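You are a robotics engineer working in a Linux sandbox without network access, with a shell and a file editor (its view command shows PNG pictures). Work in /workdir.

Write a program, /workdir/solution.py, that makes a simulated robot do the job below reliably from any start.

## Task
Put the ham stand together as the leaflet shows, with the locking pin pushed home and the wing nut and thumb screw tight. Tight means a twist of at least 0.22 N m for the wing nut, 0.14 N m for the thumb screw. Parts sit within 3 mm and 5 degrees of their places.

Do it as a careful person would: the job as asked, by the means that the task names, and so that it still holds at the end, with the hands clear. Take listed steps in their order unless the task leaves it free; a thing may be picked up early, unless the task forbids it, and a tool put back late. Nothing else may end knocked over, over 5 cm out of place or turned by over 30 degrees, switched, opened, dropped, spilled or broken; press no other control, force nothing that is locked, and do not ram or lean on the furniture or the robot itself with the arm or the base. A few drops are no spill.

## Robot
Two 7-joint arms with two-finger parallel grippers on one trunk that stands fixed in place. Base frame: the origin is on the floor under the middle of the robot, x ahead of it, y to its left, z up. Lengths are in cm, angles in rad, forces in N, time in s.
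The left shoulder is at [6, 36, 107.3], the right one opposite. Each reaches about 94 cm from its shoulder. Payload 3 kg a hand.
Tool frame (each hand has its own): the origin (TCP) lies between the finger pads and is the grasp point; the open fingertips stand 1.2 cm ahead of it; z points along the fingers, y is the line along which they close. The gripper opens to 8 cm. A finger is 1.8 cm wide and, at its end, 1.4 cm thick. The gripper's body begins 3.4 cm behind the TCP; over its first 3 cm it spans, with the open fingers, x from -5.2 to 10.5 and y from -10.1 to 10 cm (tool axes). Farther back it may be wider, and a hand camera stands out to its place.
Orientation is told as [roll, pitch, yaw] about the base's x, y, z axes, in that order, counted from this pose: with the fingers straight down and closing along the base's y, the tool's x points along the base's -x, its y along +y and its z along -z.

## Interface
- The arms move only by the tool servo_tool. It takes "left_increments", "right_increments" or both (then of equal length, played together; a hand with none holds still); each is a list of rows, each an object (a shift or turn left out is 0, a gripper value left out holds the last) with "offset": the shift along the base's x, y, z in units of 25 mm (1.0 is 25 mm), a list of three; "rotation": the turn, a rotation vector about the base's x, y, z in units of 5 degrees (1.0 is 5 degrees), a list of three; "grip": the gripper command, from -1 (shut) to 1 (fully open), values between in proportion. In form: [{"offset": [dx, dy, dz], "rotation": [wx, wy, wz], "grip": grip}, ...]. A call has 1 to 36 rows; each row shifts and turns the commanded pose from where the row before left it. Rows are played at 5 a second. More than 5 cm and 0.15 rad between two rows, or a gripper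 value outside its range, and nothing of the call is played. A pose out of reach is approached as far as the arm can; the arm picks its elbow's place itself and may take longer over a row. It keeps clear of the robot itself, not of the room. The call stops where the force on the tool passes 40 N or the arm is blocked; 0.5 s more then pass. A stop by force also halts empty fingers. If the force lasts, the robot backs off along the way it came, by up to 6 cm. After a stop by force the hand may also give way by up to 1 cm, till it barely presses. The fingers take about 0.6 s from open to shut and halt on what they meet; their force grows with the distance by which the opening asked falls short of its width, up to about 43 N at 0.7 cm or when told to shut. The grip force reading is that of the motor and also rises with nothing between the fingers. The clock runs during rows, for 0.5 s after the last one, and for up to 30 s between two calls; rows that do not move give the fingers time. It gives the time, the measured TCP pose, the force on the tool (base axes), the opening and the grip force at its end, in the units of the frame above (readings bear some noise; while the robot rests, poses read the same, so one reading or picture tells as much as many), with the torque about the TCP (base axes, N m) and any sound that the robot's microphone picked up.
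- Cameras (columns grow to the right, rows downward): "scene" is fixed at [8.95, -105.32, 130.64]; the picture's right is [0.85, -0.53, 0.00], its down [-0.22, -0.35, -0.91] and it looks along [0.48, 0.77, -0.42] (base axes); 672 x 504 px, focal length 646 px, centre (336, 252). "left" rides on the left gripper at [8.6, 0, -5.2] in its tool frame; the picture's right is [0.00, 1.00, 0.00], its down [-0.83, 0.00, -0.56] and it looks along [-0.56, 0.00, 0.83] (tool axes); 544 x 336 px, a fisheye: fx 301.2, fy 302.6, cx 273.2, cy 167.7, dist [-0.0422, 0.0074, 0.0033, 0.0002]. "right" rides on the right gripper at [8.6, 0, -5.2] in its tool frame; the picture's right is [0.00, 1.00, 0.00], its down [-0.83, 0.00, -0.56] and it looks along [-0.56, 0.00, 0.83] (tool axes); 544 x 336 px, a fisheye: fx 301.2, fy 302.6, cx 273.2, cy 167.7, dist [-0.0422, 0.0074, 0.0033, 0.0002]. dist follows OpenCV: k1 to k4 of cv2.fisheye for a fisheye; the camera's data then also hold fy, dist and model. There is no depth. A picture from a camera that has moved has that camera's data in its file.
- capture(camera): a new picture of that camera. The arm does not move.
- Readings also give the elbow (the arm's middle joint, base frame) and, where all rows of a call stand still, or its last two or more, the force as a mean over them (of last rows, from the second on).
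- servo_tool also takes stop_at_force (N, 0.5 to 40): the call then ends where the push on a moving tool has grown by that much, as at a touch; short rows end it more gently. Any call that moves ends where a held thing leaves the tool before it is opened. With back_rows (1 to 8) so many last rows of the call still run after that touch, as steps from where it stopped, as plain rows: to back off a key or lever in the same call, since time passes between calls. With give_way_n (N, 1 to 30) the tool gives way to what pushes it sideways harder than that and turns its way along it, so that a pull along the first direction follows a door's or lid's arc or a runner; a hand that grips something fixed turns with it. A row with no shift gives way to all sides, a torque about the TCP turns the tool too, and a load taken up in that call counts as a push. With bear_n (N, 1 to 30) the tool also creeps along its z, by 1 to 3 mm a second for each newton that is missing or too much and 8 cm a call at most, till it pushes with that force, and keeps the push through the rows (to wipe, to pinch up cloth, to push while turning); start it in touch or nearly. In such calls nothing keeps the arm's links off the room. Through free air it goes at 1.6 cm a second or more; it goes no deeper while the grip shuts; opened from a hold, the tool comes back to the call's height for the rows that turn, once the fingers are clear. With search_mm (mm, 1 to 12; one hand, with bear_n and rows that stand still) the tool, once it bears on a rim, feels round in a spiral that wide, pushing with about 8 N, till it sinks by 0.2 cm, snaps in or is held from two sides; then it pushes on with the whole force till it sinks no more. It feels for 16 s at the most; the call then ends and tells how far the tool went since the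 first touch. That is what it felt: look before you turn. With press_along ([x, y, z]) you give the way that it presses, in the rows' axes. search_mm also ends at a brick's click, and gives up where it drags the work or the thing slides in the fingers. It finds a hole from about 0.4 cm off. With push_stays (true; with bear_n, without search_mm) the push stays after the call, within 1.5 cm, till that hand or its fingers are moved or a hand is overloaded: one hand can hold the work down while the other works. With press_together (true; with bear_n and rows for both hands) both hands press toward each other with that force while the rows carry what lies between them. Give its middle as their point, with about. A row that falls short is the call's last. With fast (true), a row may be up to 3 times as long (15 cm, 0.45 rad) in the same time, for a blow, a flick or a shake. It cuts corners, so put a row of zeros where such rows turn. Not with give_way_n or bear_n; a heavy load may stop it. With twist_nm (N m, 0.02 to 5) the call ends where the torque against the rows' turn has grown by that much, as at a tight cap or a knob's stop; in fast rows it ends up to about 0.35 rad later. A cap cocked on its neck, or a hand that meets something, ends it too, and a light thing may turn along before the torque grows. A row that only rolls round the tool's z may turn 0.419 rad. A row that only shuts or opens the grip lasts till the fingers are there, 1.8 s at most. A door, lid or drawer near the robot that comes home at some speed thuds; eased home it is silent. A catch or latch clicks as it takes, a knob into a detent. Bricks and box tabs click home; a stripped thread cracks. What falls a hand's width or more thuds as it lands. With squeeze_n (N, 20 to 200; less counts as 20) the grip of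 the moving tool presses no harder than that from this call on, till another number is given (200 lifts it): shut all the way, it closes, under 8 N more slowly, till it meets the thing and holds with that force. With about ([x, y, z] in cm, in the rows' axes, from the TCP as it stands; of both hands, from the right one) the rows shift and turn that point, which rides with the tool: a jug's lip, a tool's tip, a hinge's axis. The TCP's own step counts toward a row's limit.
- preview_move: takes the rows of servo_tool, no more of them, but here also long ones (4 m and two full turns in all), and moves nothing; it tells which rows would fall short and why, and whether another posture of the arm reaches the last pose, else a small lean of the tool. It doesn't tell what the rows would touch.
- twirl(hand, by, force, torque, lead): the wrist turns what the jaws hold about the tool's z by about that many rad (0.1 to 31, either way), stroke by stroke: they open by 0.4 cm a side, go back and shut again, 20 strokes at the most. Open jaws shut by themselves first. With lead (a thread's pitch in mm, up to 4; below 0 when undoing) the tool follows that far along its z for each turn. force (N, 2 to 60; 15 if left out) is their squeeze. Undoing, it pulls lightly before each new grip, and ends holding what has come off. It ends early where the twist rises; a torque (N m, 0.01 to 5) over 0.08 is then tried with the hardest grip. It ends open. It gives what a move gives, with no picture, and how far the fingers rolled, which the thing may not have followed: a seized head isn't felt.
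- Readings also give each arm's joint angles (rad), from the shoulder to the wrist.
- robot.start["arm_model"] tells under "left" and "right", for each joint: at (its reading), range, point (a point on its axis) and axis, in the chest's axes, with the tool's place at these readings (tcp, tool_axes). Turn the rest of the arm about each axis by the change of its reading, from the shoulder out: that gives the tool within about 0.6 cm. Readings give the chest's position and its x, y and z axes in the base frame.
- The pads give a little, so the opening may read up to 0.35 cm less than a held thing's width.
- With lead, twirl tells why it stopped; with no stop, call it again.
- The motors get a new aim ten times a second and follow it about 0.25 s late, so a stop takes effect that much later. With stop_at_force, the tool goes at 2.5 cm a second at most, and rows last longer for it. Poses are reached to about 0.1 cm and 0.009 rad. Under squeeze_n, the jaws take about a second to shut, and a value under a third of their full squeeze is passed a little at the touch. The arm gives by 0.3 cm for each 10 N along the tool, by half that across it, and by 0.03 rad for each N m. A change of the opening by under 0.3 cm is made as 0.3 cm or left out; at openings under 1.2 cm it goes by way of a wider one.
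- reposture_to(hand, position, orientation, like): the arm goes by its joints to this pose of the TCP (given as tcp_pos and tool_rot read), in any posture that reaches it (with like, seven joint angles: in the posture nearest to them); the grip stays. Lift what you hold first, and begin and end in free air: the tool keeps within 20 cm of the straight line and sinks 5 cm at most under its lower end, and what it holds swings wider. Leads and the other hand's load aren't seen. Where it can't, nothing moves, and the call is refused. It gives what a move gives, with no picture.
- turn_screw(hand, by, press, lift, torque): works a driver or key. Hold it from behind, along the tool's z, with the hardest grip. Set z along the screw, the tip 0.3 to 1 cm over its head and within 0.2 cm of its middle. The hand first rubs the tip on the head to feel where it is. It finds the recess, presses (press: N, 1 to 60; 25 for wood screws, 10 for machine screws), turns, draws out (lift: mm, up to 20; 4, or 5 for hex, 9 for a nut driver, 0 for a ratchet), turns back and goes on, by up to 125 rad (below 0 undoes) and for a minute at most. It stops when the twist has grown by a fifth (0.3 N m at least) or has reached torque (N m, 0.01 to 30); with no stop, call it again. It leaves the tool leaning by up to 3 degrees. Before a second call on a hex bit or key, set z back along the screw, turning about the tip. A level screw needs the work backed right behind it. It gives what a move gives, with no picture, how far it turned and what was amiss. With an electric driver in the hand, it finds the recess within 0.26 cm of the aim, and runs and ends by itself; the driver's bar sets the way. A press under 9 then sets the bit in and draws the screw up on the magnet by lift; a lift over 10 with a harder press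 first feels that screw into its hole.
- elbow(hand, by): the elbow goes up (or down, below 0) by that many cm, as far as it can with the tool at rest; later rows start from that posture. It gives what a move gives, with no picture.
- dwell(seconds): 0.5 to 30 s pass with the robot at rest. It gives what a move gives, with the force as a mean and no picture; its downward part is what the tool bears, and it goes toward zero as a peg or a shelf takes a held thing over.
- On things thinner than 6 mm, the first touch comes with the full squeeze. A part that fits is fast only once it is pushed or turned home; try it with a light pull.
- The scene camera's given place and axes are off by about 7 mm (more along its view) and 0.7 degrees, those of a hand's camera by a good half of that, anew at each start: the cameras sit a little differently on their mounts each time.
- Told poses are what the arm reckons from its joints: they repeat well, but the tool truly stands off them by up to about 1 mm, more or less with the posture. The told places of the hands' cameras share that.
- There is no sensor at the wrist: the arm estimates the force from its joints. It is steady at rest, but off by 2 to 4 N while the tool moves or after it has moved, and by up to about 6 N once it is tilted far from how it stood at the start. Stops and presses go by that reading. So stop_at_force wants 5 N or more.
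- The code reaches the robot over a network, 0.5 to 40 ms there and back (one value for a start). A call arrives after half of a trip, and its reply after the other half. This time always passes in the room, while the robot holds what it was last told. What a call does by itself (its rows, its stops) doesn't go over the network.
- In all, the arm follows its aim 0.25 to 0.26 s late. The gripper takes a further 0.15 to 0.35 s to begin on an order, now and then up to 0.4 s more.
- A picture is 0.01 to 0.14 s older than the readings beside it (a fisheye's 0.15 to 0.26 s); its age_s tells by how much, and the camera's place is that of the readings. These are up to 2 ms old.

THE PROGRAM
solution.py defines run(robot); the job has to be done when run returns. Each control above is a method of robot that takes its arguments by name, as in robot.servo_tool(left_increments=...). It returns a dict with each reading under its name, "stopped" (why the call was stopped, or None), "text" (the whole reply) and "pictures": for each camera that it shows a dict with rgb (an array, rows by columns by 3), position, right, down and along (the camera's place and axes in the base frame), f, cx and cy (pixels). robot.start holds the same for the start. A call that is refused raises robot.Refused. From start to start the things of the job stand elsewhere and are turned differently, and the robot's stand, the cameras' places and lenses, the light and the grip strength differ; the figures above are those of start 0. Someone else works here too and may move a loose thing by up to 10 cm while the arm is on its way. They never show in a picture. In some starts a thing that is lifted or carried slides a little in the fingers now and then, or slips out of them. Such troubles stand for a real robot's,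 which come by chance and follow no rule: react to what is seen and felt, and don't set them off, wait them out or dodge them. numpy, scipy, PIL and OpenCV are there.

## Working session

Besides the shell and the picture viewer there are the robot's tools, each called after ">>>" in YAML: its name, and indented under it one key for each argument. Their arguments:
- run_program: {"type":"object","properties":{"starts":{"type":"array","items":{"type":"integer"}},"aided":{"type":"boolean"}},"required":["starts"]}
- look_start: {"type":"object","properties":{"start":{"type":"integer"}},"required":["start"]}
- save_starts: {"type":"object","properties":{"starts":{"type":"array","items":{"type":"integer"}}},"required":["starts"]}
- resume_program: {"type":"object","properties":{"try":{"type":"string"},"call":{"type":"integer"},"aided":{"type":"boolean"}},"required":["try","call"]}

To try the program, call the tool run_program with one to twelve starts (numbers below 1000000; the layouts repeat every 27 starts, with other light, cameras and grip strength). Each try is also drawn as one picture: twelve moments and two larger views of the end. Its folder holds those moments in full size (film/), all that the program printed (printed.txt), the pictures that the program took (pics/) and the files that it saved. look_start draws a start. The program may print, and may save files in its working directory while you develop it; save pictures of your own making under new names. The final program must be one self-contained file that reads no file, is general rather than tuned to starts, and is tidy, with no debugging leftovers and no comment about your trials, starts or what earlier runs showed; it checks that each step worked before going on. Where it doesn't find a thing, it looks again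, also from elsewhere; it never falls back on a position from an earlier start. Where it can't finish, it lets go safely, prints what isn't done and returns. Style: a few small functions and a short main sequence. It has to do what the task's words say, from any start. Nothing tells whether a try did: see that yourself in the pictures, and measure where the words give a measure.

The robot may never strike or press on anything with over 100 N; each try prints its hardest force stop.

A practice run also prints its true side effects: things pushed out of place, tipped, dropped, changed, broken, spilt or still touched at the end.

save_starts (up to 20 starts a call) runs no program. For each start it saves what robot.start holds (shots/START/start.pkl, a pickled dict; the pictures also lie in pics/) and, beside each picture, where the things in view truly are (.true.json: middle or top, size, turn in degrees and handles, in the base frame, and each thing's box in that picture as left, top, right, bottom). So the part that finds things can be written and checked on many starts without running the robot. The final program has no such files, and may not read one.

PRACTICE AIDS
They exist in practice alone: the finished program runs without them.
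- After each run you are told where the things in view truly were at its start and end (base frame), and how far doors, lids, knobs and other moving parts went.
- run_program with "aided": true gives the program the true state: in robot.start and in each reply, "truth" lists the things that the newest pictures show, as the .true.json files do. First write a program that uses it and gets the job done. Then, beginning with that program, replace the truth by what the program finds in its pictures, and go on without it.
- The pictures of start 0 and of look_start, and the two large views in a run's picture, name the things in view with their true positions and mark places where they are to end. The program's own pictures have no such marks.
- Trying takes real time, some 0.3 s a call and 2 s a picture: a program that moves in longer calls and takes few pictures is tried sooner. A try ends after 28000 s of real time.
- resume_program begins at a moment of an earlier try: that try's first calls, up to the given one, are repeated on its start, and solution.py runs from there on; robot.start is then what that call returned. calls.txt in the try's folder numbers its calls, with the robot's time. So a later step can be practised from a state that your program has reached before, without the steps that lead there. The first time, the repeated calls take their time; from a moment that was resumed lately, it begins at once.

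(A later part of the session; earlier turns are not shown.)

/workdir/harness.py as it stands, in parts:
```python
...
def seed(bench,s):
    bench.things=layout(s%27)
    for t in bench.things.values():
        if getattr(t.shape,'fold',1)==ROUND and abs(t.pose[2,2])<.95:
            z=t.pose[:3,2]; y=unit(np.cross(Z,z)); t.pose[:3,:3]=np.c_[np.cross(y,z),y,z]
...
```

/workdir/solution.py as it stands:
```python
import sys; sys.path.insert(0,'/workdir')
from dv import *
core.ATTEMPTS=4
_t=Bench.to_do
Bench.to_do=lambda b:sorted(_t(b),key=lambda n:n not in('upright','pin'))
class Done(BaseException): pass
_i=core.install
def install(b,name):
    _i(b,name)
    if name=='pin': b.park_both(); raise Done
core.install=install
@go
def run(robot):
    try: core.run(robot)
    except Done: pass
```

```bash
cd /workdir; export OMP_NUM_THREADS=1; sed -i "s/^    bench.things=layout(s%27)$/    bench.things=layout(s%27); bench.first=[bench.things[k].pose for k in('board','base')]/" harness.py
(NOISE=1 python t15.py all 2 4 19 > /tmp/o1.txt 2>&1 &  NOISE=2 python t15.py all 22 25 23 > /tmp/o2.txt 2>&1; wait); cat /tmp/o1.txt /tmp/o2.txt | cut -c1-260
```

```text
2 75s  SLIDE fir:r15 sec:l30 spi:l1 dis:l1 upr:l15 pin:r30H30 col:l~30 was:r0 win:SHOVEl11(12)r15(11)Tr80Wr23 thu:r~0Tr200Wr0
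4 66s  SLIDE fir:l0 sec:l15 spi:l0 dis:l1 upr:l15 pin:r30H30 col:l15 was:r~1(12) win:l28(9)Tr80Wr10 thu:r1Tr200Wr0
19 69s  SLIDE fir:l15(7)r0 sec:l30(8)r0 spi:r15 dis:l0 upr:l7(11) pin:l30H0 col:l15 was:r0 win:l2l29(7)Tr80Wr0 thu:l15Tr200Wr0
22 59s  SLIDE fir:l1 sec:l15 spi:l0 dis:l0 upr:l15 pin:r30H30 col:l15 was:r1 win:l2l29(7)Tr80~Wr10 thu:r1Tr200Wr0
25 63s  SLIDE fir:r0 sec:l30 spi:l0 dis:r0 upr:l45 pin:r30H45 col:r15 was:r~0 win:r28(9)Tr60Wr0 thu:r0Tr200Wr0
23 53s  fir:l15(7)r0 sec:l45(9)r0 spi:r15 dis:l15r0 upr:l7(14)r0 pin:l30H0 col:l15 was:r1(12) win:l15Tr80Wl16 thu:r15Tr200Wr0
```

```bash
cd /workdir; cat src/a_geo.py | sed -n 1,30p; cat src/d_see.py src/e_plan.py; cat build.py
```

```text
"""Puts the ham stand together as its leaflet shows.  Lengths in cm; a pose is a 4 x 4 matrix."""
import collections
import contextlib
import functools
import itertools
import operator

import cv2
import numpy as np
from scipy.sparse.csgraph import dijkstra
from scipy.spatial import ConvexHull
from scipy.spatial.transform import Rotation

X, Y, Z = np.eye(3)
first_of = operator.itemgetter(0)


# ---------------------------------------------------------------- poses

def pose(at=(0, 0, 0), axes=None):
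    out = np.eye(4)
    out[:3, 3] = at
    if axes is not None:
        out[:3, :3] = axes
    return out


def shift(x=0., y=0., z=0.):
    return pose((x, y, z))



# ---------------------------------------------------------------- seeing

FAINT, UNSEEN, SEEN, SURE = .22, .26, .32, .42
DICE = np.random.default_rng(0).normal(size=(1500, 6)) * np.linspace(0, 1, 1500)[:, None] ** .15


class View:
    """A picture from a hand's camera, taken at rest."""

    def __init__(self, arm):
        arm.note(arm.robot.dwell(seconds=.5))
        self.lens = arm.robot.capture(camera=arm.side)['pictures'][arm.side]
        self.arm, self.tool, self.error = arm, arm.tool, np.zeros(6)
        self.blinds = [Thing('finger', FINGER_SOLID, arm.tool @ finger) for finger in fingers(arm.width)]
        self.image = cv2.GaussianBlur(255 * (self.lens['rgb'].astype(np.float32) / 255) ** 1.5, (0, 0), .7)
        self.size = np.array(self.image.shape[1::-1])
        self.discount([])

    @property
    def camera(self):
        return nudge(self.tool @ self.arm.mount, self.error) if self.error.any() else self.tool @ self.arm.mount

    def project(self, x, y, z):
        """The columns and rows of points that are given in the camera's frame."""
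        lens, r = self.lens, np.sqrt(x * x + y * y) + 1e-6
        angle = np.arctan2(r, z)
        square, bent = np.minimum(angle, 1.3) ** 2, 0
        for k in lens['dist'][::-1]:
            bent = (bent + float(k)) * square
        bent = (bent + 1) * angle / r
        return x * bent * float(lens['f']) + float(lens['cx']), y * bent * float(lens['fy']) + float(lens['cy'])

    def pixels(self, points):
        return np.stack(self.project(*carry(inv(self.camera), points).T), -1)

    def covers(self, points, margin):
        pixels = self.pixels(points)
        return ((pixels > -margin) & (pixels < self.size - 1 + margin)).all(-1)

    def sees(self, points, others):
        """Which of the points are in the picture and not hidden."""
        eye, seen = self.camera[:3, 3], self.covers(points, -4)
        rays = unit(points - eye)
        for other in list(others) + self.blinds:
            to = other.middle - eye
            near = np.flatnonzero(seen & (to @ to - (rays @ to) ** 2 < other.shape.radius ** 2))
            if len(near):
                back = inv(other.pose)
                seen[near] = ~other.shape.hides(carry(back, points[near]), carry(back, eye))
        return seen

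    def outline(self, thing, others=None):
        """The points of a thing's edges that it and the others don't hide, their pixels, the edges' normals and lengths."""
        rows = thing.shape.outline(carry(inv(thing.pose), self.camera[:3, 3]))
        if others is not None:
            rows = rows[self.sees(carry(thing.pose, rows[:, :3]), [other for other in others if other is not thing])]
        points = carry(thing.pose, rows[:, :3])
        pixels = self.pixels(points)
        along = (self.pixels(points + .01 * rows[:, 3:6] @ thing.pose[:3, :3].T) - pixels) * 100
        return points, pixels, unit(along)[:, ::-1] * (1, -1), np.linalg.norm(along, axis=1) * rows[:, 12]

    def offsets(self, pixels, normals, reach):
        """How far along each normal the picture has its edge, and how clear that is, from 0 to 1."""
        steps = np.arange(-reach - 1, reach + 1.01, .5)
        lines = pixels[:, None] + steps[:, None] * normals[:, None]
        lines = [(lines + k * normals[:, None, ::-1] * (1, -1)).astype(np.float32) for k in (-1, 0, 1)]
        profile = np.mean([cv2.remap(self.image, line, None, cv2.INTER_LINEAR, borderMode=cv2.BORDER_REPLICATE) for line in lines], 0)
        slope = np.linalg.norm(profile[:, 2:] - profile[:, :-2], axis=2) / (2 * np.sqrt(profile.mean((1, 2)) + 8))[:, None]
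        peak = (slope[:, 1:-1] >= slope[:, :-2]) & (slope[:, 1:-1] > slope[:, 2:])
        merit = peak * np.sqrt(slope[:, 1:-1]) * np.exp(-(steps[2:-2] / reach) ** 2)
        row, best = np.arange(len(pixels)), merit.argmax(1)
        a, b, c = (slope[row, best + k] for k in range(3))
        offset = steps[best + 2] + (.25 * (a - c) / np.minimum(a - 2 * b + c, -1e-6)).clip(-.5, .5)
        return offset, (merit[row, best] > 0) * (b > .12) * b / (b + .4)

    def discount(self, things):
        """Leaves what these things cover out of the edge maps; of a wide slab, only its rim."""
        self.maps, self.covered = {}, np.zeros(self.size[::-1], np.uint8)
        for thing in things + self.blinds:
            for body in thing.shape.bodies:
                corners = carry(thing.pose, body.hull.points)
                if body.hull.area > 1000:
                    _, pixels, normals, lengths = self.outline(thing, [])
                    ends = pixels[:, None] + (lengths[:, None] * normals[:, ::-1] * (1, -1))[:, None] * [[-.5], [.5]]
                    cv2.polylines(self.covered, ends.round().astype(np.int32), False, 1, 2)
                elif self.covers(corners, 20).any():
                    rim = cv2.convexHull(self.pixels(corners).round().astype(np.int32))
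                    cv2.polylines(cv2.fillConvexPoly(self.covered, rim, 1), [rim], True, 1, 2)

    def edge_maps(self, reach):
        """For eight directions: how much more of such an edge lies within reach of a pixel than is usual there."""
        if reach not in self.maps:
            rows, columns = np.gradient(self.image, axis=(0, 1))
            square = ((columns + 1j * rows) ** 2).sum(2) / (cv2.blur(self.image.mean(2), (9, 9)) + 8)
            slope, angle = np.sqrt(abs(square)).astype(np.float32), np.angle(square) / 2
            grid, across = np.mgrid[:self.size[1], :self.size[0]][::-1], np.array([np.cos(angle), np.sin(angle)])
            crest = np.all([slope >= cv2.remap(slope, *(grid + k * across).astype(np.float32), cv2.INTER_LINEAR) for k in (1, -1)], 0)
            maps, crest = [], crest & (self.covered == 0)
            for way in np.arange(8) * np.pi / 8:
                edges = crest * (slope > .12) * slope / (slope + .4) * np.exp(-6 * np.sin(angle - way) ** 2)
                near = cv2.dilate(edges.astype(np.float32), cv2.getStructuringElement(cv2.MORPH_ELLIPSE, (2 * reach - 1,) * 2))
                maps.append(cv2.GaussianBlur(near, (0, 0), .3 + reach / 3) - .7 * cv2.GaussianBlur(near, (0, 0), 4 * reach) - .03)
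            self.maps[reach] = np.pad((np.float16(maps) * (self.covered == 0))[:, 2:-2, 2:-2], ((0, 0), (2, 2), (2, 2)))
        return self.maps[reach]

    def matches(self, thing, steps, blur, count, others=None):
        """The edge maps' values at so many points of a thing's outline, after each of many small steps of it."""
        points, _, normals, lengths = self.outline(thing, others)
        if lengths.sum() < 20:
            return np.zeros((len(steps), 0), np.float32)
        picks = np.searchsorted(np.cumsum(lengths), np.arange(.5, count) / count * lengths.sum())
        points, ways = points[picks], np.round(np.arctan2(*normals[picks].T[::-1]) * 8 / np.pi).astype(np.int32) % 8
        back, (width, height) = inv(self.camera), map(int, self.size)
        maps = self.edge_maps(int(np.clip(blur * self.lens['f'] / np.linalg.norm(carry(back, thing.middle)) + 1, 2, 5)))
        rates = np.concatenate([np.tile(np.eye(3)[:, None], (1, count, 1)), np.cross(np.eye(3)[:, None], points - thing.middle)])
        rates = np.concatenate([rates @ back[:3, :3].T, carry(back, points)[None]]).transpose(2, 0, 1)
        columns, rows = self.project(*np.c_[steps, np.ones(len(steps))].astype(np.float32) @ rates.astype(np.float32))
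        columns, rows = ((at + .5).clip(0, most - 1).astype(np.int32) for at, most in ((columns, width), (rows, height)))
        return maps.take((ways * height + rows) * width + columns)


def merits(thing, steps, views, *options):
    """How strongly the pictures speak for a thing after each of many steps."""
    values = np.hstack([np.zeros((len(steps), 0), np.float32)] + [view.matches(thing, steps, *options) for view in views])
    return values.sum(1) / np.sqrt((values != 0).sum(1) + 40)


def search(shape, poses, spots, step, views, count):
    """So many different poses, out of all poses at all spots, in which a shape matches the pictures best."""
    found, best = [], []
    cells = np.unique(np.floor((spots - spots.min(0, initial=1e3)) / max(13, 1.2 * shape.radius)), axis=0, return_inverse=True)[1]
    for near in (spots[cells == cell] for cell in set(cells)):
        seeing = [view for view in views if view.covers(near, 0).any()]
        for at in poses:
            scores = merits(Thing('', shape, shift(*near.mean(0)) @ at), np.c_[near - near.mean(0), 0 * near], seeing, .6 * step, 40)
            found += [(scores[k], near[k], at) for k in np.argsort(-scores)[:3]]
    for _, spot, at in sorted(found, key=first_of, reverse=True):
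        if all(mismatch(shape, shift(*spot) @ at, other) > 2.5 * step for other in best):
            best.append(shift(*spot) @ at)
            if len(best) == count:
                break
    return best


def mismatch(shape, a, b):
    """How far at most the corners of a shape in one pose are from any in another."""
    corners = shape.corners[::1 + len(shape.corners) // 24]
    return np.linalg.norm(carry(a, corners)[:, None] - carry(b, shape.corners), axis=2).min(1).max()


def spread(shifts, turns, frame=np.eye(4)):
    """How far a pose may be off: cm along the axes of a frame and degrees about them."""
    return np.kron(np.eye(2), frame[:3, :3]) * np.r_[np.broadcast_to(shifts, 3), np.radians(np.broadcast_to(turns, 3))]


def rough_fit(thing, loose, views, others):
    """Moves a thing, within its spread, to about where its edges match the pictures best."""
    x = np.zeros(6)
    for scale in (1.3, .6, .3):
        steps = scale * DICE
        scores = merits(thing, steps @ loose.T, views, .3 * scale * abs(loose[:3]).max(), 100, others) - .03 * ((x + steps) ** 2).sum(1)
        x += steps[scores.argmax()]
        thing.nudge(loose @ steps[scores.argmax()])


def fit(loose, views, others, reaches=(4, 3, 2, 1.5), calibrate=False):
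    """Moves things, given with their spreads, until their edges lie on those in the pictures.

    Each outline may look a little swollen, and the cameras' mounts are fitted too if asked.
    Tells for each thing how well it agrees, from 0 to 1; one that is out of sight gets a middling score.
    """
    arms = list(dict.fromkeys(view.arm for view in views)) if calibrate else []
    spreads = dict(loose) | {view: spread(.04, .05) for view in views[len(views) == 1:]} | {arm: spread(.5, .6) for arm in arms}
    columns = {key: slice(6 * k, 6 * k + 6) for k, key in enumerate(spreads)}
    x, scores = np.zeros(6 * len(spreads) + len(loose)), np.full(len(loose), UNSEEN)
    for reach in reaches:
        parts = []
        for view, (k, thing) in itertools.product(views, enumerate(loose)):
            points, pixels, normals, lengths = view.outline(thing, others)
            if len(points):
                pull = np.stack([((view.pixels(points + .01 * e) - pixels) * normals).sum(1) * 100 for e in np.eye(3)], 1)
                rates = np.zeros((len(points), len(x)))
                rates[:, -1 - k] = .6 * np.tanh(((pixels - pixels.mean(0)) * normals).sum(1) / 3)
                about_eye = -np.c_[pull, np.cross(points - view.camera[:3, 3], pull)]
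                for key, rate in ((thing, np.c_[pull, np.cross(points - thing.middle, pull)]), (view, about_eye),
                                  (view.arm, about_eye @ np.kron(np.eye(2), view.tool[:3, :3]))):
                    if key in spreads:
                        rates[:, columns[key]] = rate @ spreads[key]
                parts.append((rates, *view.offsets(pixels, normals, reach), np.minimum(lengths / 4, 1), np.full(len(points), k)))
        if not parts:
            break
        rates, offsets, clear, lengths, owners = map(np.concatenate, zip(*parts))
        step = np.zeros(len(x))
        for _ in range(6):
            weights = clear * lengths / (1 + ((offsets - rates @ step) / (reach / 3)) ** 2) ** 2
            step = np.linalg.solve(rates.T @ (rates * weights[:, None]) + np.eye(len(x)), rates.T @ (weights * offsets) - x)
        x[:-len(loose)] += step[:-len(loose)]
        for key in spreads:
            change = spreads[key] @ step[columns[key]]
            if key in loose:
                key.nudge(change)
            elif key in arms:
                key.mount = nudge(key.mount, change)
            else:
                key.error = key.error + change
        hits = clear * lengths * np.exp(-(offsets - rates @ step) ** 2)
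        scores = (np.bincount(owners, hits, len(loose)) + 8 * UNSEEN) / (np.bincount(owners, lengths, len(loose)) + 8)
    for view in views:
        view.error = np.zeros(6)
    return scores


# ---------------------------------------------------------------- planning

Stop = collections.namedtuple('Stop', 'pose way cost fold final', defaults=(0, None, False))
Leg = collections.namedtuple('Leg', 'cost arm grasp source target')
NO_LEG = Leg(np.inf, None, None, None, None)
LIFT = 3.5 * Z


def tool_costs(arm, tools, widths, way, things, backs=BACK):
    """The cost of bringing the open hand to each pose from so far behind, and of drawing it away along the way."""
    widths, behind = np.broadcast_to(widths, len(tools)), tools.copy()
    behind[:, :3, 3] -= np.reshape(backs, (-1, 1)) * tools[:, :3, 2]
    costs, least, tight = np.full(len(tools), np.inf), np.ones(len(tools)), np.zeros(len(tools))
    good = np.flatnonzero(tools[:, 2, 2] < .1)
    good = good[clearances(tools[good], np.vstack(HAND), things, .5) > .08]
    q = np.zeros((len(tools), 7))
    if len(good):
        q[good], costs[good] = arm.chain.solve(tools[good])
    for moved in (tools, behind, shift(*way) @ tools, tools @ shift(z=-BACK / 3), shift(*.4 * unit(way)) @ tools):
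        for width in set(widths[np.isfinite(costs)]):
            good = np.flatnonzero(np.isfinite(costs) & (widths == width))
            there, strain = arm.chain.solve(moved[good], q[good], pull=0, rounds=4)
            room = np.minimum(clearances(moved[good], hand_points(width + SLACK), things, .6),
                              clearance(arm.chain.balls(there), things, arm.chain.RADII, far=.6))
            least[good] = np.minimum(least[good], room + .4 * (moved is tools))
            tight[good] = np.maximum(tight[good], .1 - room)
            costs[good] = np.where(room > -.08, np.maximum(costs[good], strain), np.inf)
    good = np.flatnonzero(np.isfinite(costs))
    costs[good] += 3 * (clearances(shift(z=5) @ behind[good], HAND_SKIN, things, 1.) < 1)
    for tool in arm.shunned:
        costs += 8 * np.exp(-((tools - tool) ** 2 * (4, 4, 4, .05)).sum((1, 2)))
    return costs + 1.5 * (1 + tools[:, 2, 2]) + 8 * (1 - least / .6).clip(0) ** 2 + 100 * tight


def visit(arm, kind, stop, grasps, things):
    """What it costs an arm to hold a part at a stop by each grasp, in its camera's sight, and the best of the like poses of the part."""
    likes = stop.pose @ turns(stop.fold or kind.fold)
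    tools = (likes @ np.array([grasp.tool for grasp in grasps])[:, None]).reshape(-1, 4, 4)
    widths, backs = np.repeat([(grasp.width, grasp.back + .5) for grasp in grasps], len(likes), axis=0).T
    costs = tool_costs(arm, tools, widths, stop.way, things, backs)
    good, sight = np.isfinite(costs), np.linspace(arm.mount[:3, 3], (3, 0, -1.8), 8)
    for width in set(widths[good]):
        these = good & (widths == width)
        shut = clearances(tools[these], hand_points(width - .15)[len(HAND_SKIN):], [thing for thing in things if thing.shape is not kind], .1)
        costs[these] += np.where(shut < -.08, np.inf, 0)
    costs[good] += 3 * (clearances(shift(*stop.way) @ tools[good], sight, things, .7) < .7)
    costs = costs.reshape(-1, len(likes))
    return costs.min(1) + [grasp.cost + grasp.blind * stop.final for grasp in grasps], likes[costs.argmin(1)]


def righted(grasp):
    """A skew grasp as it is once the jaws have squared the part up."""
    return grasp._replace(tool=grasp.tool @ turn(X, -grasp.skew), skew=0) if grasp.skew else grasp


def plan(arms, kind, source, target, waysides, things, hands):
    """The first carry of the cheapest chain found that takes a part by wayside stops to a target, where one of the hands holds it."""
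    tables = collections.defaultdict(lambda: np.full(len(kind.grasps), np.nan))

    def costs(arm, stop, which):
        table = tables[arm, id(stop)]
        new = which[np.isnan(table[which])]
        if len(new):
            table[new] = visit(arm, kind, stop, [kind.grasps[k] if stop is source else righted(kind.grasps[k]) for k in new], things)[0]
        return table[which]

    def carry_by(arm, a, b):
        which = np.arange(len(kind.grasps))
        which = which[np.isfinite(costs(arm, b if b is target else a, which))]
        if not len(which):
            return NO_LEG
        total = costs(arm, a, which) + costs(arm, b, which) + b.cost
        return Leg(total.min(), arm, kind.grasps[which[total.argmin()]], a, b)

    def leg(a, b):
        return min((carry_by(arm, a, b) for arm in (hands if b is target else arms)), key=lambda option: option.cost)

    first = leg(source, target)
    best, ahead, behind = first.cost, [], []
    for count, stop in enumerate(waysides):
        if best < 6 + count / 6:
            break
        ahead.append(leg(source, stop))
        behind.append(leg(stop, target))
        if ahead[-1].cost + behind[-1].cost < best:
            best, first = ahead[-1].cost + behind[-1].cost, ahead[-1]
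    if best < np.inf:
        return first
    ahead, behind = (sorted((a for a in legs if a.cost < np.inf), key=lambda a: a.cost) for legs in (ahead, behind))
    for a, b in sorted(itertools.product(ahead, behind), key=lambda pair: pair[0].cost + pair[1].cost):
        if leg(a.target, b.source).cost < np.inf:
            return a
    return NO_LEG


def waysides(kind, tops, things):
    """Free places on level tops where a part can be put down for a new grasp; the handiest first."""
    stops = []
    for top, spots in tops:
        for spot, rest in itertools.product(spots, kind.headings(kind.rests[:kind.steady], 30)):
            at = top.pose @ shift(*spot) @ rest
            points = carry(at, kind.skin)
            feet = carry(inv(top.pose), points[points[:, 2] < points[:, 2].min() + .1]) - spot
            borne = feet[top.shape.depth(feet + spot - .2 * Z) < 0]
            steady = len(borne) == len(feet) or len(borne) > 2 and (borne.min(0)[:2] < -1.2).all() and (borne.max(0)[:2] > 1.2).all()
            if steady and clearance(points[None] + .7 * Z, things)[0] > .6:
                stops.append(Stop(at, LIFT, 2 + np.hypot(at[0, 3] - 55, at[1, 3]) / 20))
    return sorted(stops, key=lambda stop: stop.cost)
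import sys,glob
files=sorted(glob.glob('/workdir/src/*.py'))
src=''.join(open(f).read() for f in files)
open('/workdir/core.py','w').write(src)
if 'final' in sys.argv: open('/workdir/solution.py','w').write(src)
```

```bash
cd /workdir; export OMP_NUM_THREADS=1; python build.py final; cp solution.py keep/final_v3.py; rm -rf keep/src_v3; cp -r src keep/src_v3; python -m pyflakes solution.py 2>&1 | head; python -c "import solution"; wc solution.py; df -h /workdir | tail -1; du -sh runs
```

```text
python3.13: No module named pyflakes
 1816 12091 95110 solution.py
/dev/vda        252G  4.7G   77G   6% /
3.1G	runs
```

>>> run_program:
  starts: [299,300,301,303,305,307,309,311,316,319,322,324]

```text
start 299: the program ran to its end; ended at 1606 s after 675 calls; force stops 0; side effects: none; picture: runs/045_start299/film.png
truly, at the start (base frame, cm): ham stand base middle [67.2, -17.8, 83.5], turned 92.0 degrees; upright arm middle [77.9, 29.6, 92.4], turned 104.0 degrees; locking pin middle [60.7, 17.0, 83.2], turned -90.0 degrees; cradle block middle [76.4, 17.5, 83.6], turned -90.0 degrees; cradle block middle [76.4, 9.5, 83.6], turned -90.0 degrees; steel spike middle [69.5, 7.5, 82.9], turned -90.0 degrees; drip dish middle [58.7, 32.5, 82.4], turned -90.0 degrees; hoof collar middle [67.0, 26.5, 85.3], turned -90.0 degrees; brass washer middle [58.5, 11.2, 82.4], turned -90.0 degrees; wing nut middle [52.9, 11.0, 81.1], turned -179.0 degrees; thumb screw middle [63.0, 7.5, 82.5], turned -90.0 degrees; ball of churro dough middle [85.8, -29.7, 82.2], turned 180.0 degrees; small clay dish middle [90.0, -10.0, 81.8], turned 180.0 degrees; ham stand parts board middle [66.5, 22.0, 81.7], turned -90.0 degrees; ball of churro dough middle [93.0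, -29.8, 82.3], turned -180.0 degrees; coffee pot middle [64.0, 53.0, 90.0], turned -40.0 degrees
truly, at the end (base frame, cm): ham stand base middle [58.3, -16.6, 83.5], turned 84.0 degrees; upright arm middle [57.1, -27.6, 92.0], turned 83.0 degrees; locking pin middle [59.4, -30.3, 85.2], turned 83.0 degrees; cradle block middle [55.1, -3.7, 84.3], turned -96.0 degrees; cradle block middle [64.2, -4.6, 84.3], turned 84.0 degrees; steel spike middle [59.7, -4.1, 83.5], turned 23.0 degrees; drip dish middle [58.3, -16.6, 83.3], turned -97.0 degrees; hoof collar middle [57.1, -27.6, 104.9], turned 84.0 degrees; brass washer middle [56.8, -30.5, 101.7], turned -156.0 degrees; wing nut middle [56.8, -30.6, 103.0], turned 107.0 degrees; thumb screw middle [57.4, -24.6, 108.6], turned 23.0 degrees; coffee pot middle [64.0, 53.0, 90.0], turned -40.0 degrees; leaflet middle [67.7, -62.8, 93.3], turned -87.0 degrees
The ham stand is together.

start 300: the program ran to its end; ended at 1748 s after 787 calls; force stops 0; side effects: none; picture: runs/045_start300/film.png
truly, at the start (base frame, cm): ham stand base middle [72.8, -27.6, 83.5], turned -90.0 degrees; upright arm middle [80.0, 22.1, 92.4], turned -90.0 degrees; locking pin middle [65.7, 7.0, 83.2], turned -90.0 degrees; cradle block middle [81.4, 7.5, 83.6], turned -90.0 degrees; cradle block middle [81.4, -0.5, 83.6], turned -90.0 degrees; steel spike middle [74.5, -2.5, 82.9], turned -90.0 degrees; drip dish middle [63.7, 22.5, 82.4], turned -90.0 degrees; hoof collar middle [72.0, 16.5, 85.3], turned -90.0 degrees; brass washer middle [63.5, 1.2, 82.4], turned -90.0 degrees; wing nut middle [58.1, -0.4, 81.1], turned 17.0 degrees; thumb screw middle [68.0, -2.5, 82.5], turned -90.0 degrees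; ham stand parts board middle [71.5, 12.0, 81.7], turned -90.0 degrees; coffee pot middle [69.0, 43.0, 90.0], turned -40.0 degrees; ball of churro dough middle [90.8, -39.7, 82.2], turned 180.0 degrees; leaflet middle [72.7, -71.4, 93.3], turned -98.0 degrees; small clay dish middle [95.0, -20.0, 81.8], turned 180.0 degrees
truly, at the end (base frame, cm): ham stand base middle [73.1, -27.6, 83.5], turned -90.0 degrees; upright arm middle [73.1, -16.4, 92.0], turned -91.0 degrees; locking pin middle [70.6, -14.1, 85.2], turned -91.0 degrees; cradle block middle [77.6, -40.1, 84.3], turned 90.0 degrees; cradle block middle [68.4, -40.0, 84.3], turned -90.0 degrees; steel spike middle [73.0, -40.1, 83.5], turned 150.0 degrees; drip dish middle [73.0, -27.6, 83.3], turned -90.0 degrees; hoof collar middle [73.1, -16.4, 104.9], turned -91.0 degrees; brass washer middle [73.2, -13.5, 101.7], turned -152.0 degrees; wing nut middle [73.2, -13.5, 103.0], turned -34.0 degrees; thumb screw middle [73.1, -19.5, 108.6], turned -91.0 degrees; coffee pot middle [69.0, 43.0, 90.0], turned -40.0 degrees
truly, parts that move: monday lid of the morning pill box turns from 0 (shut) to 110 (open) degrees: -0 at the start, -0 to -0 on the way, -0 at the end
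The ham stand is together.

start 301: the program ran to its end; ended at 1478 s after 624 calls; force stops 0; side effects: none; picture: runs/045_start301/film.png
truly, at the start (base frame, cm): ham stand base middle [60.0, -12.5, 83.5], turned 91.0 degrees; upright arm middle [75.0, 37.1, 92.4], turned -90.0 degrees; locking pin middle [60.7, 22.0, 83.2], turned -90.0 degrees; cradle block middle [76.4, 22.5, 83.6], turned -90.0 degrees; cradle block middle [76.4, 14.5, 83.6], turned -90.0 degrees; steel spike middle [69.5, 12.5, 82.9], turned -90.0 degrees; drip dish middle [58.7, 37.5, 82.4], turned -90.0 degrees; hoof collar middle [67.0, 31.5, 85.3], turned -90.0 degrees; brass washer middle [58.5, 16.2, 82.4], turned -90.0 degrees; wing nut middle [55.0, 16.8, 82.1], turned 94.0 degrees; thumb screw middle [63.0, 12.5, 82.5], turned -90.0 degrees; ham stand parts board middle [66.5, 27.0, 81.7], turned -90.0 degrees; ball of churro dough middle [85.8, -24.7, 82.2], turned 180.0 degrees; small clay dish middle [90.0, -5.0, 81.8], turned 180.0 degrees; ball of churro dough middle [93.0, -24.8, 82.3], turned -180.0 degrees; coffee pot middle [64.0, 58.0, 90.0], turned -40.0 degrees
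truly, at the end (base frame, cm): ham stand base middle [57.0, -11.5, 83.5], turned 92.0 degrees; upright arm middle [57.3, -22.6, 92.0], turned 91.0 degrees; locking pin middle [59.9, -24.9, 85.2], turned 91.0 degrees; cradle block middle [52.1, 0.9, 84.3], turned -89.0 degrees; cradle block middle [61.3, 1.2, 84.3], turned 91.0 degrees; steel spike middle [56.7, 1.0, 83.5], turned -149.0 degrees; drip dish middle [57.0, -11.5, 83.3], turned -89.0 degrees; hoof collar middle [57.3, -22.6, 104.9], turned 92.0 degrees; brass washer middle [57.4, -25.5, 101.7], turned -138.0 degrees; wing nut middle [57.4, -25.6, 103.0], turned 75.0 degrees; thumb screw middle [57.2, -19.5, 108.6], turned -119.0 degrees; coffee pot middle [64.0, 58.0, 90.0], turned -40.0 degrees; leaflet middle [65.5, -58.1, 93.3], turned -95.0 degrees
The ham stand is together.

start 303: the program ran to its end; ended at 1820 s after 879 calls; force stops 0; side effects: none; picture: runs/045_start303/film.png
truly, at the start (base frame, cm): ham stand base middle [71.8, -23.0, 83.5], turned -94.0 degrees; upright arm middle [96.8, 28.9, 85.2], turned 82.0 degrees; locking pin middle [65.7, 12.0, 83.2], turned -90.0 degrees; cradle block middle [81.4, 12.5, 83.6], turned -90.0 degrees; cradle block middle [81.4, 4.5, 83.6], turned -90.0 degrees; steel spike middle [74.5, 2.5, 82.9], turned -90.0 degrees; drip dish middle [59.5, 29.1, 82.4], turned -86.0 degrees; hoof collar middle [73.6, 21.8, 85.3], turned 178.0 degrees; brass washer middle [63.5, 6.2, 82.4], turned -90.0 degrees; wing nut middle [73.2, 11.0, 82.1], turned 95.0 degrees; thumb screw middle [68.0, 2.5, 82.5], turned -90.0 degrees; ham stand parts board middle [71.5, 17.0, 81.7], turned -90.0 degrees; coffee pot middle [69.0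, 48.0, 90.0], turned -40.0 degrees; ball of churro dough middle [90.8, -34.7, 82.2], turned 180.0 degrees
truly, at the end (base frame, cm): ham stand base middle [71.7, -23.0, 83.5], turned -94.0 degrees; upright arm middle [72.5, -11.9, 92.0], turned -95.0 degrees; locking pin middle [70.2, -9.3, 85.2], turned -95.0 degrees; cradle block middle [75.4, -35.8, 84.3], turned 86.0 degrees; cradle block middle [66.3, -35.1, 84.3], turned -94.0 degrees; steel spike middle [70.8, -35.5, 83.5], turned 56.0 degrees; drip dish middle [71.7, -23.1, 83.3], turned -94.0 degrees; hoof collar middle [72.5, -11.8, 104.9], turned -95.0 degrees; brass washer middle [72.7, -8.9, 101.7], turned 145.0 degrees; wing nut middle [72.8, -8.9, 103.0], turned -35.0 degrees; thumb screw middle [72.2, -14.9, 108.6], turned -125.0 degrees; coffee pot middle [69.0, 48.0, 90.0], turned -40.0 degrees
truly, parts that move: bread grater crank turns from 0 (shut) to 360 (open) degrees: 0 at the start, 0 to 0 on the way, 0 at the end
The ham stand is together.

start 305: the program ran to its end; ended at 1878 s after 839 calls; force stops 0; side effects: none; picture: runs/045_start305/film.png
truly, at the start (base frame, cm): ham stand base middle [71.8, -19.3, 83.5], turned -91.0 degrees; upright arm middle [76.5, 27.7, 92.4], turned 44.0 degrees; locking pin middle [60.6, 17.0, 83.2], turned -90.0 degrees; cradle block middle [76.4, 17.5, 83.6], turned -90.0 degrees; cradle block middle [76.4, 9.5, 83.6], turned -90.0 degrees; steel spike middle [69.5, 7.5, 82.9], turned -90.0 degrees; drip dish middle [58.7, 32.5, 82.4], turned -90.0 degrees; hoof collar middle [67.0, 26.5, 85.3], turned -90.0 degrees; brass washer middle [58.5, 11.3, 82.4], turned -90.0 degrees; wing nut middle [71.1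, 19.5, 82.1], turned 176.0 degrees; thumb screw middle [55.6, -6.9, 81.1], turned 174.0 degrees; ham stand parts board middle [66.5, 22.0, 81.7], turned -90.0 degrees; coffee pot middle [64.0, 53.0, 90.0], turned -40.0 degrees
truly, at the end (base frame, cm): ham stand base middle [72.1, -19.2, 83.5], turned -91.0 degrees; upright arm middle [72.2, -8.0, 92.0], turned -92.0 degrees; locking pin middle [69.7, -5.6, 85.2], turned -91.0 degrees; cradle block middle [67.2, -31.6, 84.3], turned -91.0 degrees; steel spike middle [71.8, -31.7, 83.5], turned 119.0 degrees; drip dish middle [72.0, -19.3, 83.3], turned 89.0 degrees; hoof collar middle [72.3, -8.0, 104.9], turned -89.0 degrees; brass washer middle [72.3, -5.1, 101.7], turned -31.0 degrees; wing nut middle [72.3, -5.1, 103.0], turned -48.0 degrees; thumb screw middle [72.3, -11.1, 108.6], turned -83.0 degrees; coffee pot middle [64.0, 53.0, 90.0], turned -40.0 degrees; leaflet middle [65.1, -63.1, 93.3], turned -97.0 degrees
truly, parts that move: churro maker crank turns from 0 (shut) to 360 (open) degrees: 0 at the start, 0 to 0 on the way, 0 at the end
Trouble: the dish has slipped out
Trouble: the thumb screw does not go down
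The ham stand is together.

start 307: the program ran to its end; ended at 1968 s after 925 calls; force stops 0; side effects: none; picture: runs/045_start307/film.png
truly, at the start (base frame, cm): ham stand base middle [72.8, -15.0, 83.5], turned -91.0 degrees; upright arm middle [80.0, 37.1, 92.4], turned -90.0 degrees; locking pin middle [65.7, 22.0, 83.2], turned -90.0 degrees; cradle block middle [81.4, 22.5, 83.6], turned -90.0 degrees; cradle block middle [81.4, 14.5, 83.6], turned -90.0 degrees; steel spike middle [74.5, 12.5, 82.9], turned -90.0 degrees; drip dish middle [63.7, 37.5, 82.4], turned -90.0 degrees; hoof collar middle [72.0, 31.5, 85.3], turned -90.0 degrees; brass washer middle [63.5, 16.2, 82.4], turned -90.0 degrees; wing nut middle [63.0, 27.5, 82.5], turned 0.0 degrees; thumb screw middle [58.0, 7.9, 81.5], turned -147.0 degrees; ham stand parts board middle [71.5, 27.0, 81.7], turned -90.0 degrees; ball of churro dough middle [90.8, -24.7, 82.2], turned 180.0 degrees; leaflet middle [69.5, -58.3, 93.3], turned -89.0 degrees
truly, at the end (base frame, cm): ham stand base middle [72.8, -15.2, 83.5], turned -91.0 degrees; upright arm middle [72.9, -4.0, 92.0], turned -92.0 degrees; locking pin middle [70.4, -1.6, 85.2], turned -92.0 degrees; cradle block middle [77.2, -27.7, 84.3], turned 89.0 degrees; cradle block middle [68.1, -27.6, 84.3], turned -91.0 degrees; steel spike middle [72.7, -27.7, 83.5], turned 89.0 degrees; drip dish middle [72.9, -15.1, 83.3], turned 89.0 degrees; hoof collar middle [72.9, -4.0, 104.9], turned -93.0 degrees; brass washer middle [73.0, -1.0, 101.7], turned 32.0 degrees; wing nut middle [73.0, -1.1, 103.0], turned 13.0 degrees; thumb screw middle [72.8, -7.1, 108.6], turned -121.0 degrees; coffee pot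 middle [69.0, 58.0, 90.0], turned -40.0 degrees; leaflet middle [69.5, -58.3, 93.3], turned -89.0 degrees
Trouble: the upright has slipped out
The ham stand is together.

start 309: the program ran to its end; ended at 2121 s after 966 calls; force stops 0; side effects: none; picture: runs/045_start309/film.png
truly, at the start (base frame, cm): ham stand base middle [74.7, -20.3, 83.5], turned -89.0 degrees; upright arm middle [85.0, 32.1, 92.4], turned -90.0 degrees; locking pin middle [70.7, 17.0, 83.2], turned -90.0 degrees; cradle block middle [86.4, 17.5, 83.6], turned -90.0 degrees; cradle block middle [86.4, 9.5, 83.6], turned -90.0 degrees; steel spike middle [79.5, 7.5, 82.9], turned -90.0 degrees; drip dish middle [68.7, 32.5, 82.4], turned -90.0 degrees; hoof collar middle [77.4, 32.2, 85.3], turned -95.0 degrees; brass washer middle [68.5, 11.2, 82.4], turned -90.0 degrees; wing nut middle [80.0, 13.0, 82.1], turned 70.0 degrees; thumb screw middle [73.0, 7.5, 82.5], turned -90.0 degrees; coffee pot middle [74.0, 53.0, 90.0], turned -40.0 degrees; ham stand parts board middle [76.5, 22.0, 81.7], turned -90.0 degrees
truly, at the end (base frame, cm): ham stand base middle [74.8, -20.3, 83.5], turned -90.0 degrees; upright arm middle [74.7, -9.2, 92.0], turned -91.0 degrees; locking pin middle [72.2, -6.8, 85.2], turned -91.0 degrees; cradle block middle [79.5, -32.8, 84.3], turned 90.0 degrees; cradle block middle [70.3, -32.8, 84.3], turned -90.0 degrees; steel spike middle [74.8, -32.8, 83.5], turned 90.0 degrees; drip dish middle [74.8, -20.3, 83.3], turned -90.0 degrees; hoof collar middle [74.7, -9.2, 104.9], turned -93.0 degrees; brass washer middle [74.7, -6.3, 101.7], turned 141.0 degrees; wing nut middle [74.8, -6.2, 103.0], turned -31.0 degrees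; thumb screw middle [74.5, -12.2, 108.6], turned -122.0 degrees
Trouble: the thumb screw does not go down
The ham stand is together.

start 311: the program ran to its end; ended at 1614 s after 697 calls; force stops 0; side effects: none; picture: runs/045_start311/film.png
truly, at the start (base frame, cm): ham stand base middle [65.4, -29.8, 83.5], turned -82.0 degrees; upright arm middle [80.0, 22.2, 92.4], turned -90.0 degrees; locking pin middle [65.7, 7.0, 83.2], turned -90.0 degrees; cradle block middle [81.4, 7.5, 83.6], turned -90.0 degrees; cradle block middle [81.4, -0.5, 83.6], turned -90.0 degrees; steel spike middle [74.5, -2.5, 82.9], turned -90.0 degrees; drip dish middle [61.0, 20.3, 82.4], turned 7.0 degrees; hoof collar middle [72.0, 16.5, 85.3], turned -90.0 degrees; brass washer middle [63.5, 1.3, 82.4], turned -90.0 degrees; wing nut middle [57.7, 4.4, 81.1], turned -101.0 degrees; thumb screw middle [58.2, -4.3, 81.6], turned -159.0 degrees; ham stand parts board middle [71.5, 12.0, 81.7], turned -90.0 degrees; coffee pot middle [69.0, 43.0, 90.0], turned -40.0 degrees
truly, at the end (base frame, cm): ham stand base middle [65.4, -29.8, 83.5], turned -82.0 degrees; upright arm middle [63.8, -18.8, 92.0], turned -83.0 degrees; locking pin middle [61.0, -16.7, 85.2], turned -83.0 degrees; cradle block middle [71.7, -41.5, 84.3], turned 98.0 degrees; cradle block middle [62.6, -42.8, 84.3], turned -82.0 degrees; steel spike middle [67.1, -42.1, 83.5], turned -82.0 degrees; drip dish middle [65.4, -29.8, 83.3], turned -82.0 degrees; hoof collar middle [63.8, -18.8, 104.9], turned -82.0 degrees; brass washer middle [63.4, -15.8, 101.7], turned -25.0 degrees; wing nut middle [63.4, -15.8, 103.0], turned -44.0 degrees; thumb screw middle [64.2, -21.8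, 108.6], turned -80.0 degrees; coffee pot middle [69.0, 43.0, 90.0], turned -40.0 degrees
The ham stand is together.

start 316: the program ran to its end; ended at 2306 s after 1007 calls; force stops 0; side effects: none; picture: runs/045_start316/film.png
truly, at the start (base frame, cm): ham stand base middle [76.6, -18.6, 83.5], turned -92.0 degrees; upright arm middle [85.0, 32.1, 92.4], turned -90.0 degrees; locking pin middle [70.7, 17.0, 83.2], turned -90.0 degrees; cradle block middle [86.4, 17.5, 83.6], turned -90.0 degrees; cradle block middle [86.4, 9.5, 83.6], turned -90.0 degrees; steel spike middle [79.5, 7.5, 82.9], turned -90.0 degrees; drip dish middle [68.7, 32.5, 82.4], turned -90.0 degrees; hoof collar middle [77.0, 26.5, 85.3], turned -90.0 degrees; brass washer middle [68.5, 11.2, 82.4], turned -90.0 degrees; wing nut middle [79.9, 12.8, 82.1], turned -14.0 degrees; thumb screw middle [73.0, 7.5, 82.5], turned -90.0 degrees; ham stand parts board middle [76.5, 22.0, 81.7], turned -90.0 degrees; coffee pot middle [74.0, 53.0, 90.0], turned -40.0 degrees; ball of churro dough middle [95.8, -29.7, 82.2], turned 180.0 degrees; leaflet middle [74.6, -63.3, 93.3], turned -93.0 degrees
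truly, at the end (base frame, cm): ham stand base middle [69.5, -18.0, 83.5], turned -82.0 degrees; upright arm middle [67.9, -7.0, 92.0], turned -82.0 degrees; locking pin middle [65.1, -5.0, 85.2], turned -82.0 degrees; cradle block middle [75.7, -29.7, 84.3], turned 98.0 degrees; cradle block middle [66.6, -31.0, 84.3], turned -82.0 degrees; steel spike middle [71.2, -30.4, 83.5], turned 66.0 degrees; drip dish middle [69.4, -17.9, 83.3], turned 98.0 degrees; hoof collar middle [67.9, -7.0, 104.9], turned -82.0 degrees; brass washer middle [65.1, 4.0, 81.1], turned -126.0 degrees; wing nut middle [80.0, 12.7, 82.1], turned -14.0 degrees; thumb screw middle [73.0, 7.5, 82.5], turned -90.0 degrees
truly, parts that move: churro maker crank turns from 0 (shut) to 360 (open) degrees: 0 at the start, 0 to 0 on the way, 0 at the end
Trouble: the base does not slide
Trouble: the first block has slipped out
Trouble: the washer has slipped out
Trouble: there is no way to grasp the washer and carry it to its place
Trouble: the washer is not in sight
Trouble: there is no way to grasp the washer and carry it to its place
Trouble: there is no way to grasp the washer and carry it to its place
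Trouble: there is no way to grasp the washer and carry it to its place
Trouble: there is no way to grasp the washer and carry it to its place
Trouble: there is no way to grasp the washer and carry it to its place
Not done: washer, wing nut, thumb screw

start 319: the program ran to its end; ended at 1541 s after 660 calls; force stops 0; side effects: none; picture: runs/045_start319/film.png
truly, at the start (base frame, cm): ham stand base middle [68.6, -13.3, 83.5], turned 104.0 degrees; upright arm middle [75.0, 37.1, 92.4], turned -90.0 degrees; locking pin middle [60.7, 22.0, 83.2], turned -90.0 degrees; cradle block middle [76.4, 22.5, 83.6], turned -90.0 degrees; cradle block middle [76.4, 14.5, 83.6], turned -90.0 degrees; steel spike middle [69.5, 12.5, 82.9], turned -90.0 degrees; drip dish middle [55.9, 31.7, 82.4], turned 178.0 degrees; hoof collar middle [67.0, 31.5, 85.3], turned -90.0 degrees; brass washer middle [58.5, 16.2, 82.4], turned -90.0 degrees; wing nut middle [76.1, 28.9, 82.1], turned 171.0 degrees; thumb screw middle [63.0, 12.5, 82.5], turned -90.0 degrees; ham stand parts board middle [66.5, 27.0, 81.7], turned -90.0 degrees; coffee pot middle [64.0, 58.0, 90.0], turned -40.0 degrees; ball of churro dough middle [85.8, -24.7, 82.2], turned 180.0 degrees
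truly, at the end (base frame, cm): ham stand base middle [57.9, -11.9, 83.5], turned 88.0 degrees; upright arm middle [57.5, -23.1, 92.0], turned 87.0 degrees; locking pin middle [59.9, -25.5, 85.2], turned 87.0 degrees; cradle block middle [53.9, 0.8, 84.3], turned -92.0 degrees; cradle block middle [63.0, 0.4, 84.3], turned 87.0 degrees; steel spike middle [58.4, 0.6, 83.5], turned 88.0 degrees; drip dish middle [58.0, -12.0, 83.3], turned 88.0 degrees; hoof collar middle [57.5, -23.0, 104.9], turned 88.0 degrees; brass washer middle [57.4, -25.9, 101.7], turned 30.0 degrees; wing nut middle [57.4, -26.0, 103.0], turned 89.0 degrees; thumb screw middle [57.6, -20.0, 108.6], turned -122.0 degrees; coffee pot middle [64.0, 58.0, 90.0], turned -40.0 degrees; leaflet middle [64.6, -59.9, 93.3], turned -88.0 degrees
The ham stand is together.

start 322: the program ran to its end; ended at 2261 s after 1035 calls; force stops 0; side effects: none; picture: runs/045_start322/film.png
truly, at the start (base frame, cm): ham stand base middle [72.0, -28.9, 83.5], turned 90.0 degrees; upright arm middle [75.0, 22.1, 92.4], turned -90.0 degrees; locking pin middle [60.7, 7.0, 83.2], turned -90.0 degrees; cradle block middle [76.4, 7.5, 83.6], turned -90.0 degrees; cradle block middle [76.4, -0.5, 83.6], turned -90.0 degrees; steel spike middle [69.5, -2.5, 82.9], turned -90.0 degrees; drip dish middle [55.9, 21.6, 82.4], turned -81.0 degrees; hoof collar middle [67.0, 16.5, 85.3], turned -90.0 degrees; brass washer middle [58.5, 1.2, 82.4], turned -90.0 degrees; wing nut middle [55.7, 10.0, 82.1], turned 1.0 degrees; thumb screw middle [63.0, -2.5, 82.5], turned -90.0 degrees; coffee pot middle [64.0, 43.0, 90.0], turned -40.0 degrees; ham stand parts board middle [66.5, 12.0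, 81.7], turned -90.0 degrees; ball of churro dough middle [85.8, -39.7, 82.2], turned 180.0 degrees
truly, at the end (base frame, cm): ham stand base middle [58.1, -26.5, 83.5], turned 85.0 degrees; upright arm middle [57.2, -37.6, 92.0], turned 84.0 degrees; locking pin middle [59.5, -40.2, 85.2], turned 84.0 degrees; cradle block middle [54.6, -13.6, 84.3], turned -95.0 degrees; cradle block middle [63.8, -14.5, 84.3], turned 86.0 degrees; steel spike middle [59.2, -14.1, 83.5], turned 114.0 degrees; drip dish middle [58.1, -26.4, 83.3], turned -95.0 degrees; hoof collar middle [57.1, -37.6, 104.9], turned 86.0 degrees; brass washer middle [56.9, -40.5, 101.7], turned -155.0 degrees; wing nut middle [56.8, -40.5, 103.0], turned 137.0 degrees; thumb screw middle [57.4, -34.5, 108.6], turned 175.0 degrees; coffee pot middle [64.0, 43.0, 90.0], turned -40.0 degrees
Trouble: the first block has slipped out
Trouble: the upright does not go down
Trouble: the collar has slipped out
Trouble: the jaws missed the washer
The ham stand is together.

start 324: the program ran to its end; ended at 1549 s after 700 calls; force stops 0; side effects: none; picture: runs/045_start324/film.png
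truly, at the start (base frame, cm): ham stand base middle [63.9, -13.6, 83.5], turned -86.0 degrees; upright arm middle [75.0, 37.1, 92.4], turned -90.0 degrees; locking pin middle [60.7, 22.0, 83.2], turned -90.0 degrees; cradle block middle [76.4, 22.5, 83.6], turned -90.0 degrees; cradle block middle [76.4, 14.5, 83.6], turned -90.0 degrees; steel spike middle [69.5, 12.5, 82.9], turned -90.0 degrees; drip dish middle [58.7, 37.5, 82.4], turned -90.0 degrees; hoof collar middle [67.0, 31.5, 85.3], turned -90.0 degrees; brass washer middle [58.5, 16.2, 82.4], turned -90.0 degrees; wing nut middle [71.7, 20.2, 82.1], turned 88.0 degrees; thumb screw middle [63.0, 12.5, 82.5], turned -90.0 degrees; ham stand parts board middle [66.5, 27.0, 81.7], turned -90.0 degrees; coffee pot middle [64.0, 58.0, 90.0], turned -40.0 degrees; ripe tomato middle [84.7, 18.0, 82.4], turned -150.0 degrees
truly, at the end (base frame, cm): ham stand base middle [64.0, -13.6, 83.5], turned -87.0 degrees; upright arm middle [63.3, -2.5, 92.0], turned -87.0 degrees; locking pin middle [60.6, -0.3, 85.2], turned -87.0 degrees; cradle block middle [69.3, -25.8, 84.3], turned 94.0 degrees; cradle block middle [60.1, -26.3, 84.3], turned -87.0 degrees; steel spike middle [64.7, -26.1, 83.5], turned -29.0 degrees; drip dish middle [64.0, -13.7, 83.3], turned 93.0 degrees; hoof collar middle [63.3, -2.5, 104.9], turned -87.0 degrees; brass washer middle [63.1, 0.5, 101.7], turned -146.0 degrees; wing nut middle [63.1, 0.5, 103.0], turned -39.0 degrees; thumb screw middle [63.5, -5.5, 108.6], turned -147.0 degrees; coffee pot middle [64.0, 58.0, 90.0], turned -40.0 degrees; leaflet middle [67.7, -60.2, 93.3], turned -93.0 degrees
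truly, parts that move: monday lid of the morning pill box turns from 0 (shut) to 110 (open) degrees: -0 at the start, -0 to -0 on the way, -0 at the end; bread grater crank turns from 0 (shut) to 360 (open) degrees: 0 at the start, 0 to 0 on the way, 0 at the end
The ham stand is together.
```

```bash
cd /workdir
ls runs/045_start316 | head; cat pl.py | head -30; cat pw.py; cat pf.py; python pl.py 045_start316 | tail -20 | cut -c1-200
```

```text
calls.txt
film
film.png
pics
printed.txt
solution.py
"pl.py RUN FROM TO: the pictures of a final try with call, clock, camera place and the tool's tilt"
import sys,glob,json,numpy as np
R='/workdir/runs/'+sys.argv[1]
F=sorted(glob.glob(R+'/pics/*.json'),key=lambda f:int(f.split('/')[-1].split('_')[0]))[3:]
C=[l.split() for l in open(R+'/calls.txt')]; cap=[c for c in C if c[3]=='capture']; out=[]
for i,(f,c) in enumerate(zip(F,cap)):
    j=json.load(open(f)); p,a,d=(np.array(j[k]) for k in('position','along','down')); z=.83*a-.56*d; x=-.56*a-.83*d; t=p-8.6*x+5.2*z
    if len(sys.argv)==2:
        if p[0]<37 and p[2]>123 and 'left' in f: out.append('%d(c%s)'%(i,c[0]))
    elif int(sys.argv[2])<=i<int(sys.argv[3]): out.append('%d c%s %s%s t%.0f%s'%(i,c[0],f.split('_')[-1][0],t.round(1),np.degrees(np.arccos(-z[2]/np.linalg.norm(z))),'\n' if len(out)%3==2 else ' |'))
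print(*out)
"pw.py RUN '[ids]' [width] [x0 y0 x1 y1]: chosen pictures of a final try"
import sys,glob,cv2,numpy as np
F=sorted(glob.glob('/workdir/runs/%s/pics/*.png'%sys.argv[1]),key=lambda f:int(f.split('/')[-1].split('_')[0]))[3:]
w=int(sys.argv[3]) if len(sys.argv)>3 else 400; x0,y0,x1,y1=map(int,sys.argv[4:8]) if len(sys.argv)>4 else (0,0,544,336); ims=[]
for i in eval(sys.argv[2]):
    im=cv2.resize(cv2.imread(F[i])[y0:y1,x0:x1],(w,w*(y1-y0)//(x1-x0)),interpolation=cv2.INTER_AREA); cv2.putText(im,'%d %s'%(i,F[i].split('_')[-1][0]),(3,14),0,.5,(0,0,255),1); ims.append(im)
n=1600//w; ims+=[ims[0]*0]*(-len(ims)%n)
cv2.imwrite('/tmp/a.png',np.vstack([np.hstack(ims[k:k+n]) for k in range(0,len(ims),n)]))
"views from a final try's pictures"
import glob,json,cv2,numpy as np,types
from core import *
class A: pass
MOUNT=pose((8.6,0,-5.2),Rotation.from_matrix(np.c_[(0,1,0),(-.83,0,-.56),(-.56,0,.83)]).as_matrix())
ARMS={}
def pview(run,i,width=8):
    f=sorted(glob.glob('/workdir/runs/%s/pics/*.png'%run),key=lambda f:int(f.split('/')[-1].split('_')[0]))[3:][i]
    j=json.load(open(f[:-3]+'json')); j['rgb']=cv2.imread(f)[...,::-1]; side=f.split('_')[-1][:-4]
    a=ARMS.setdefault(side,A()); a.side=side; a.width=width; a.mount=getattr(a,'mount',MOUNT); a.note=lambda r:r
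    a.tool=pose(j['position'],Rotation.from_matrix(np.c_[j['right'],j['down'],j['along']]).as_matrix())@inv(MOUNT)
    a.robot=types.SimpleNamespace(dwell=lambda **k:0,capture=lambda **k:{'pictures':{side:j}})
    return View(a)
def draw(v,things):
    im=np.ascontiguousarray(v.lens['rgb'][...,::-1]); im=cv2.resize(np.uint8(255*(im/255)**.7),None,fx=1.45,fy=1.45)
    for t in things:
        for p in v.outline(t,things)[1]: cv2.circle(im,tuple(int(x) for x in (p+.5)*1.45),1,(0,255,0),-1)
    return im
0(c4) 24(c94) 42(c180) 104(c545) 131(c635) 156(c719) 183(c808) 198(c859) 213(c909) 228(c960)
```

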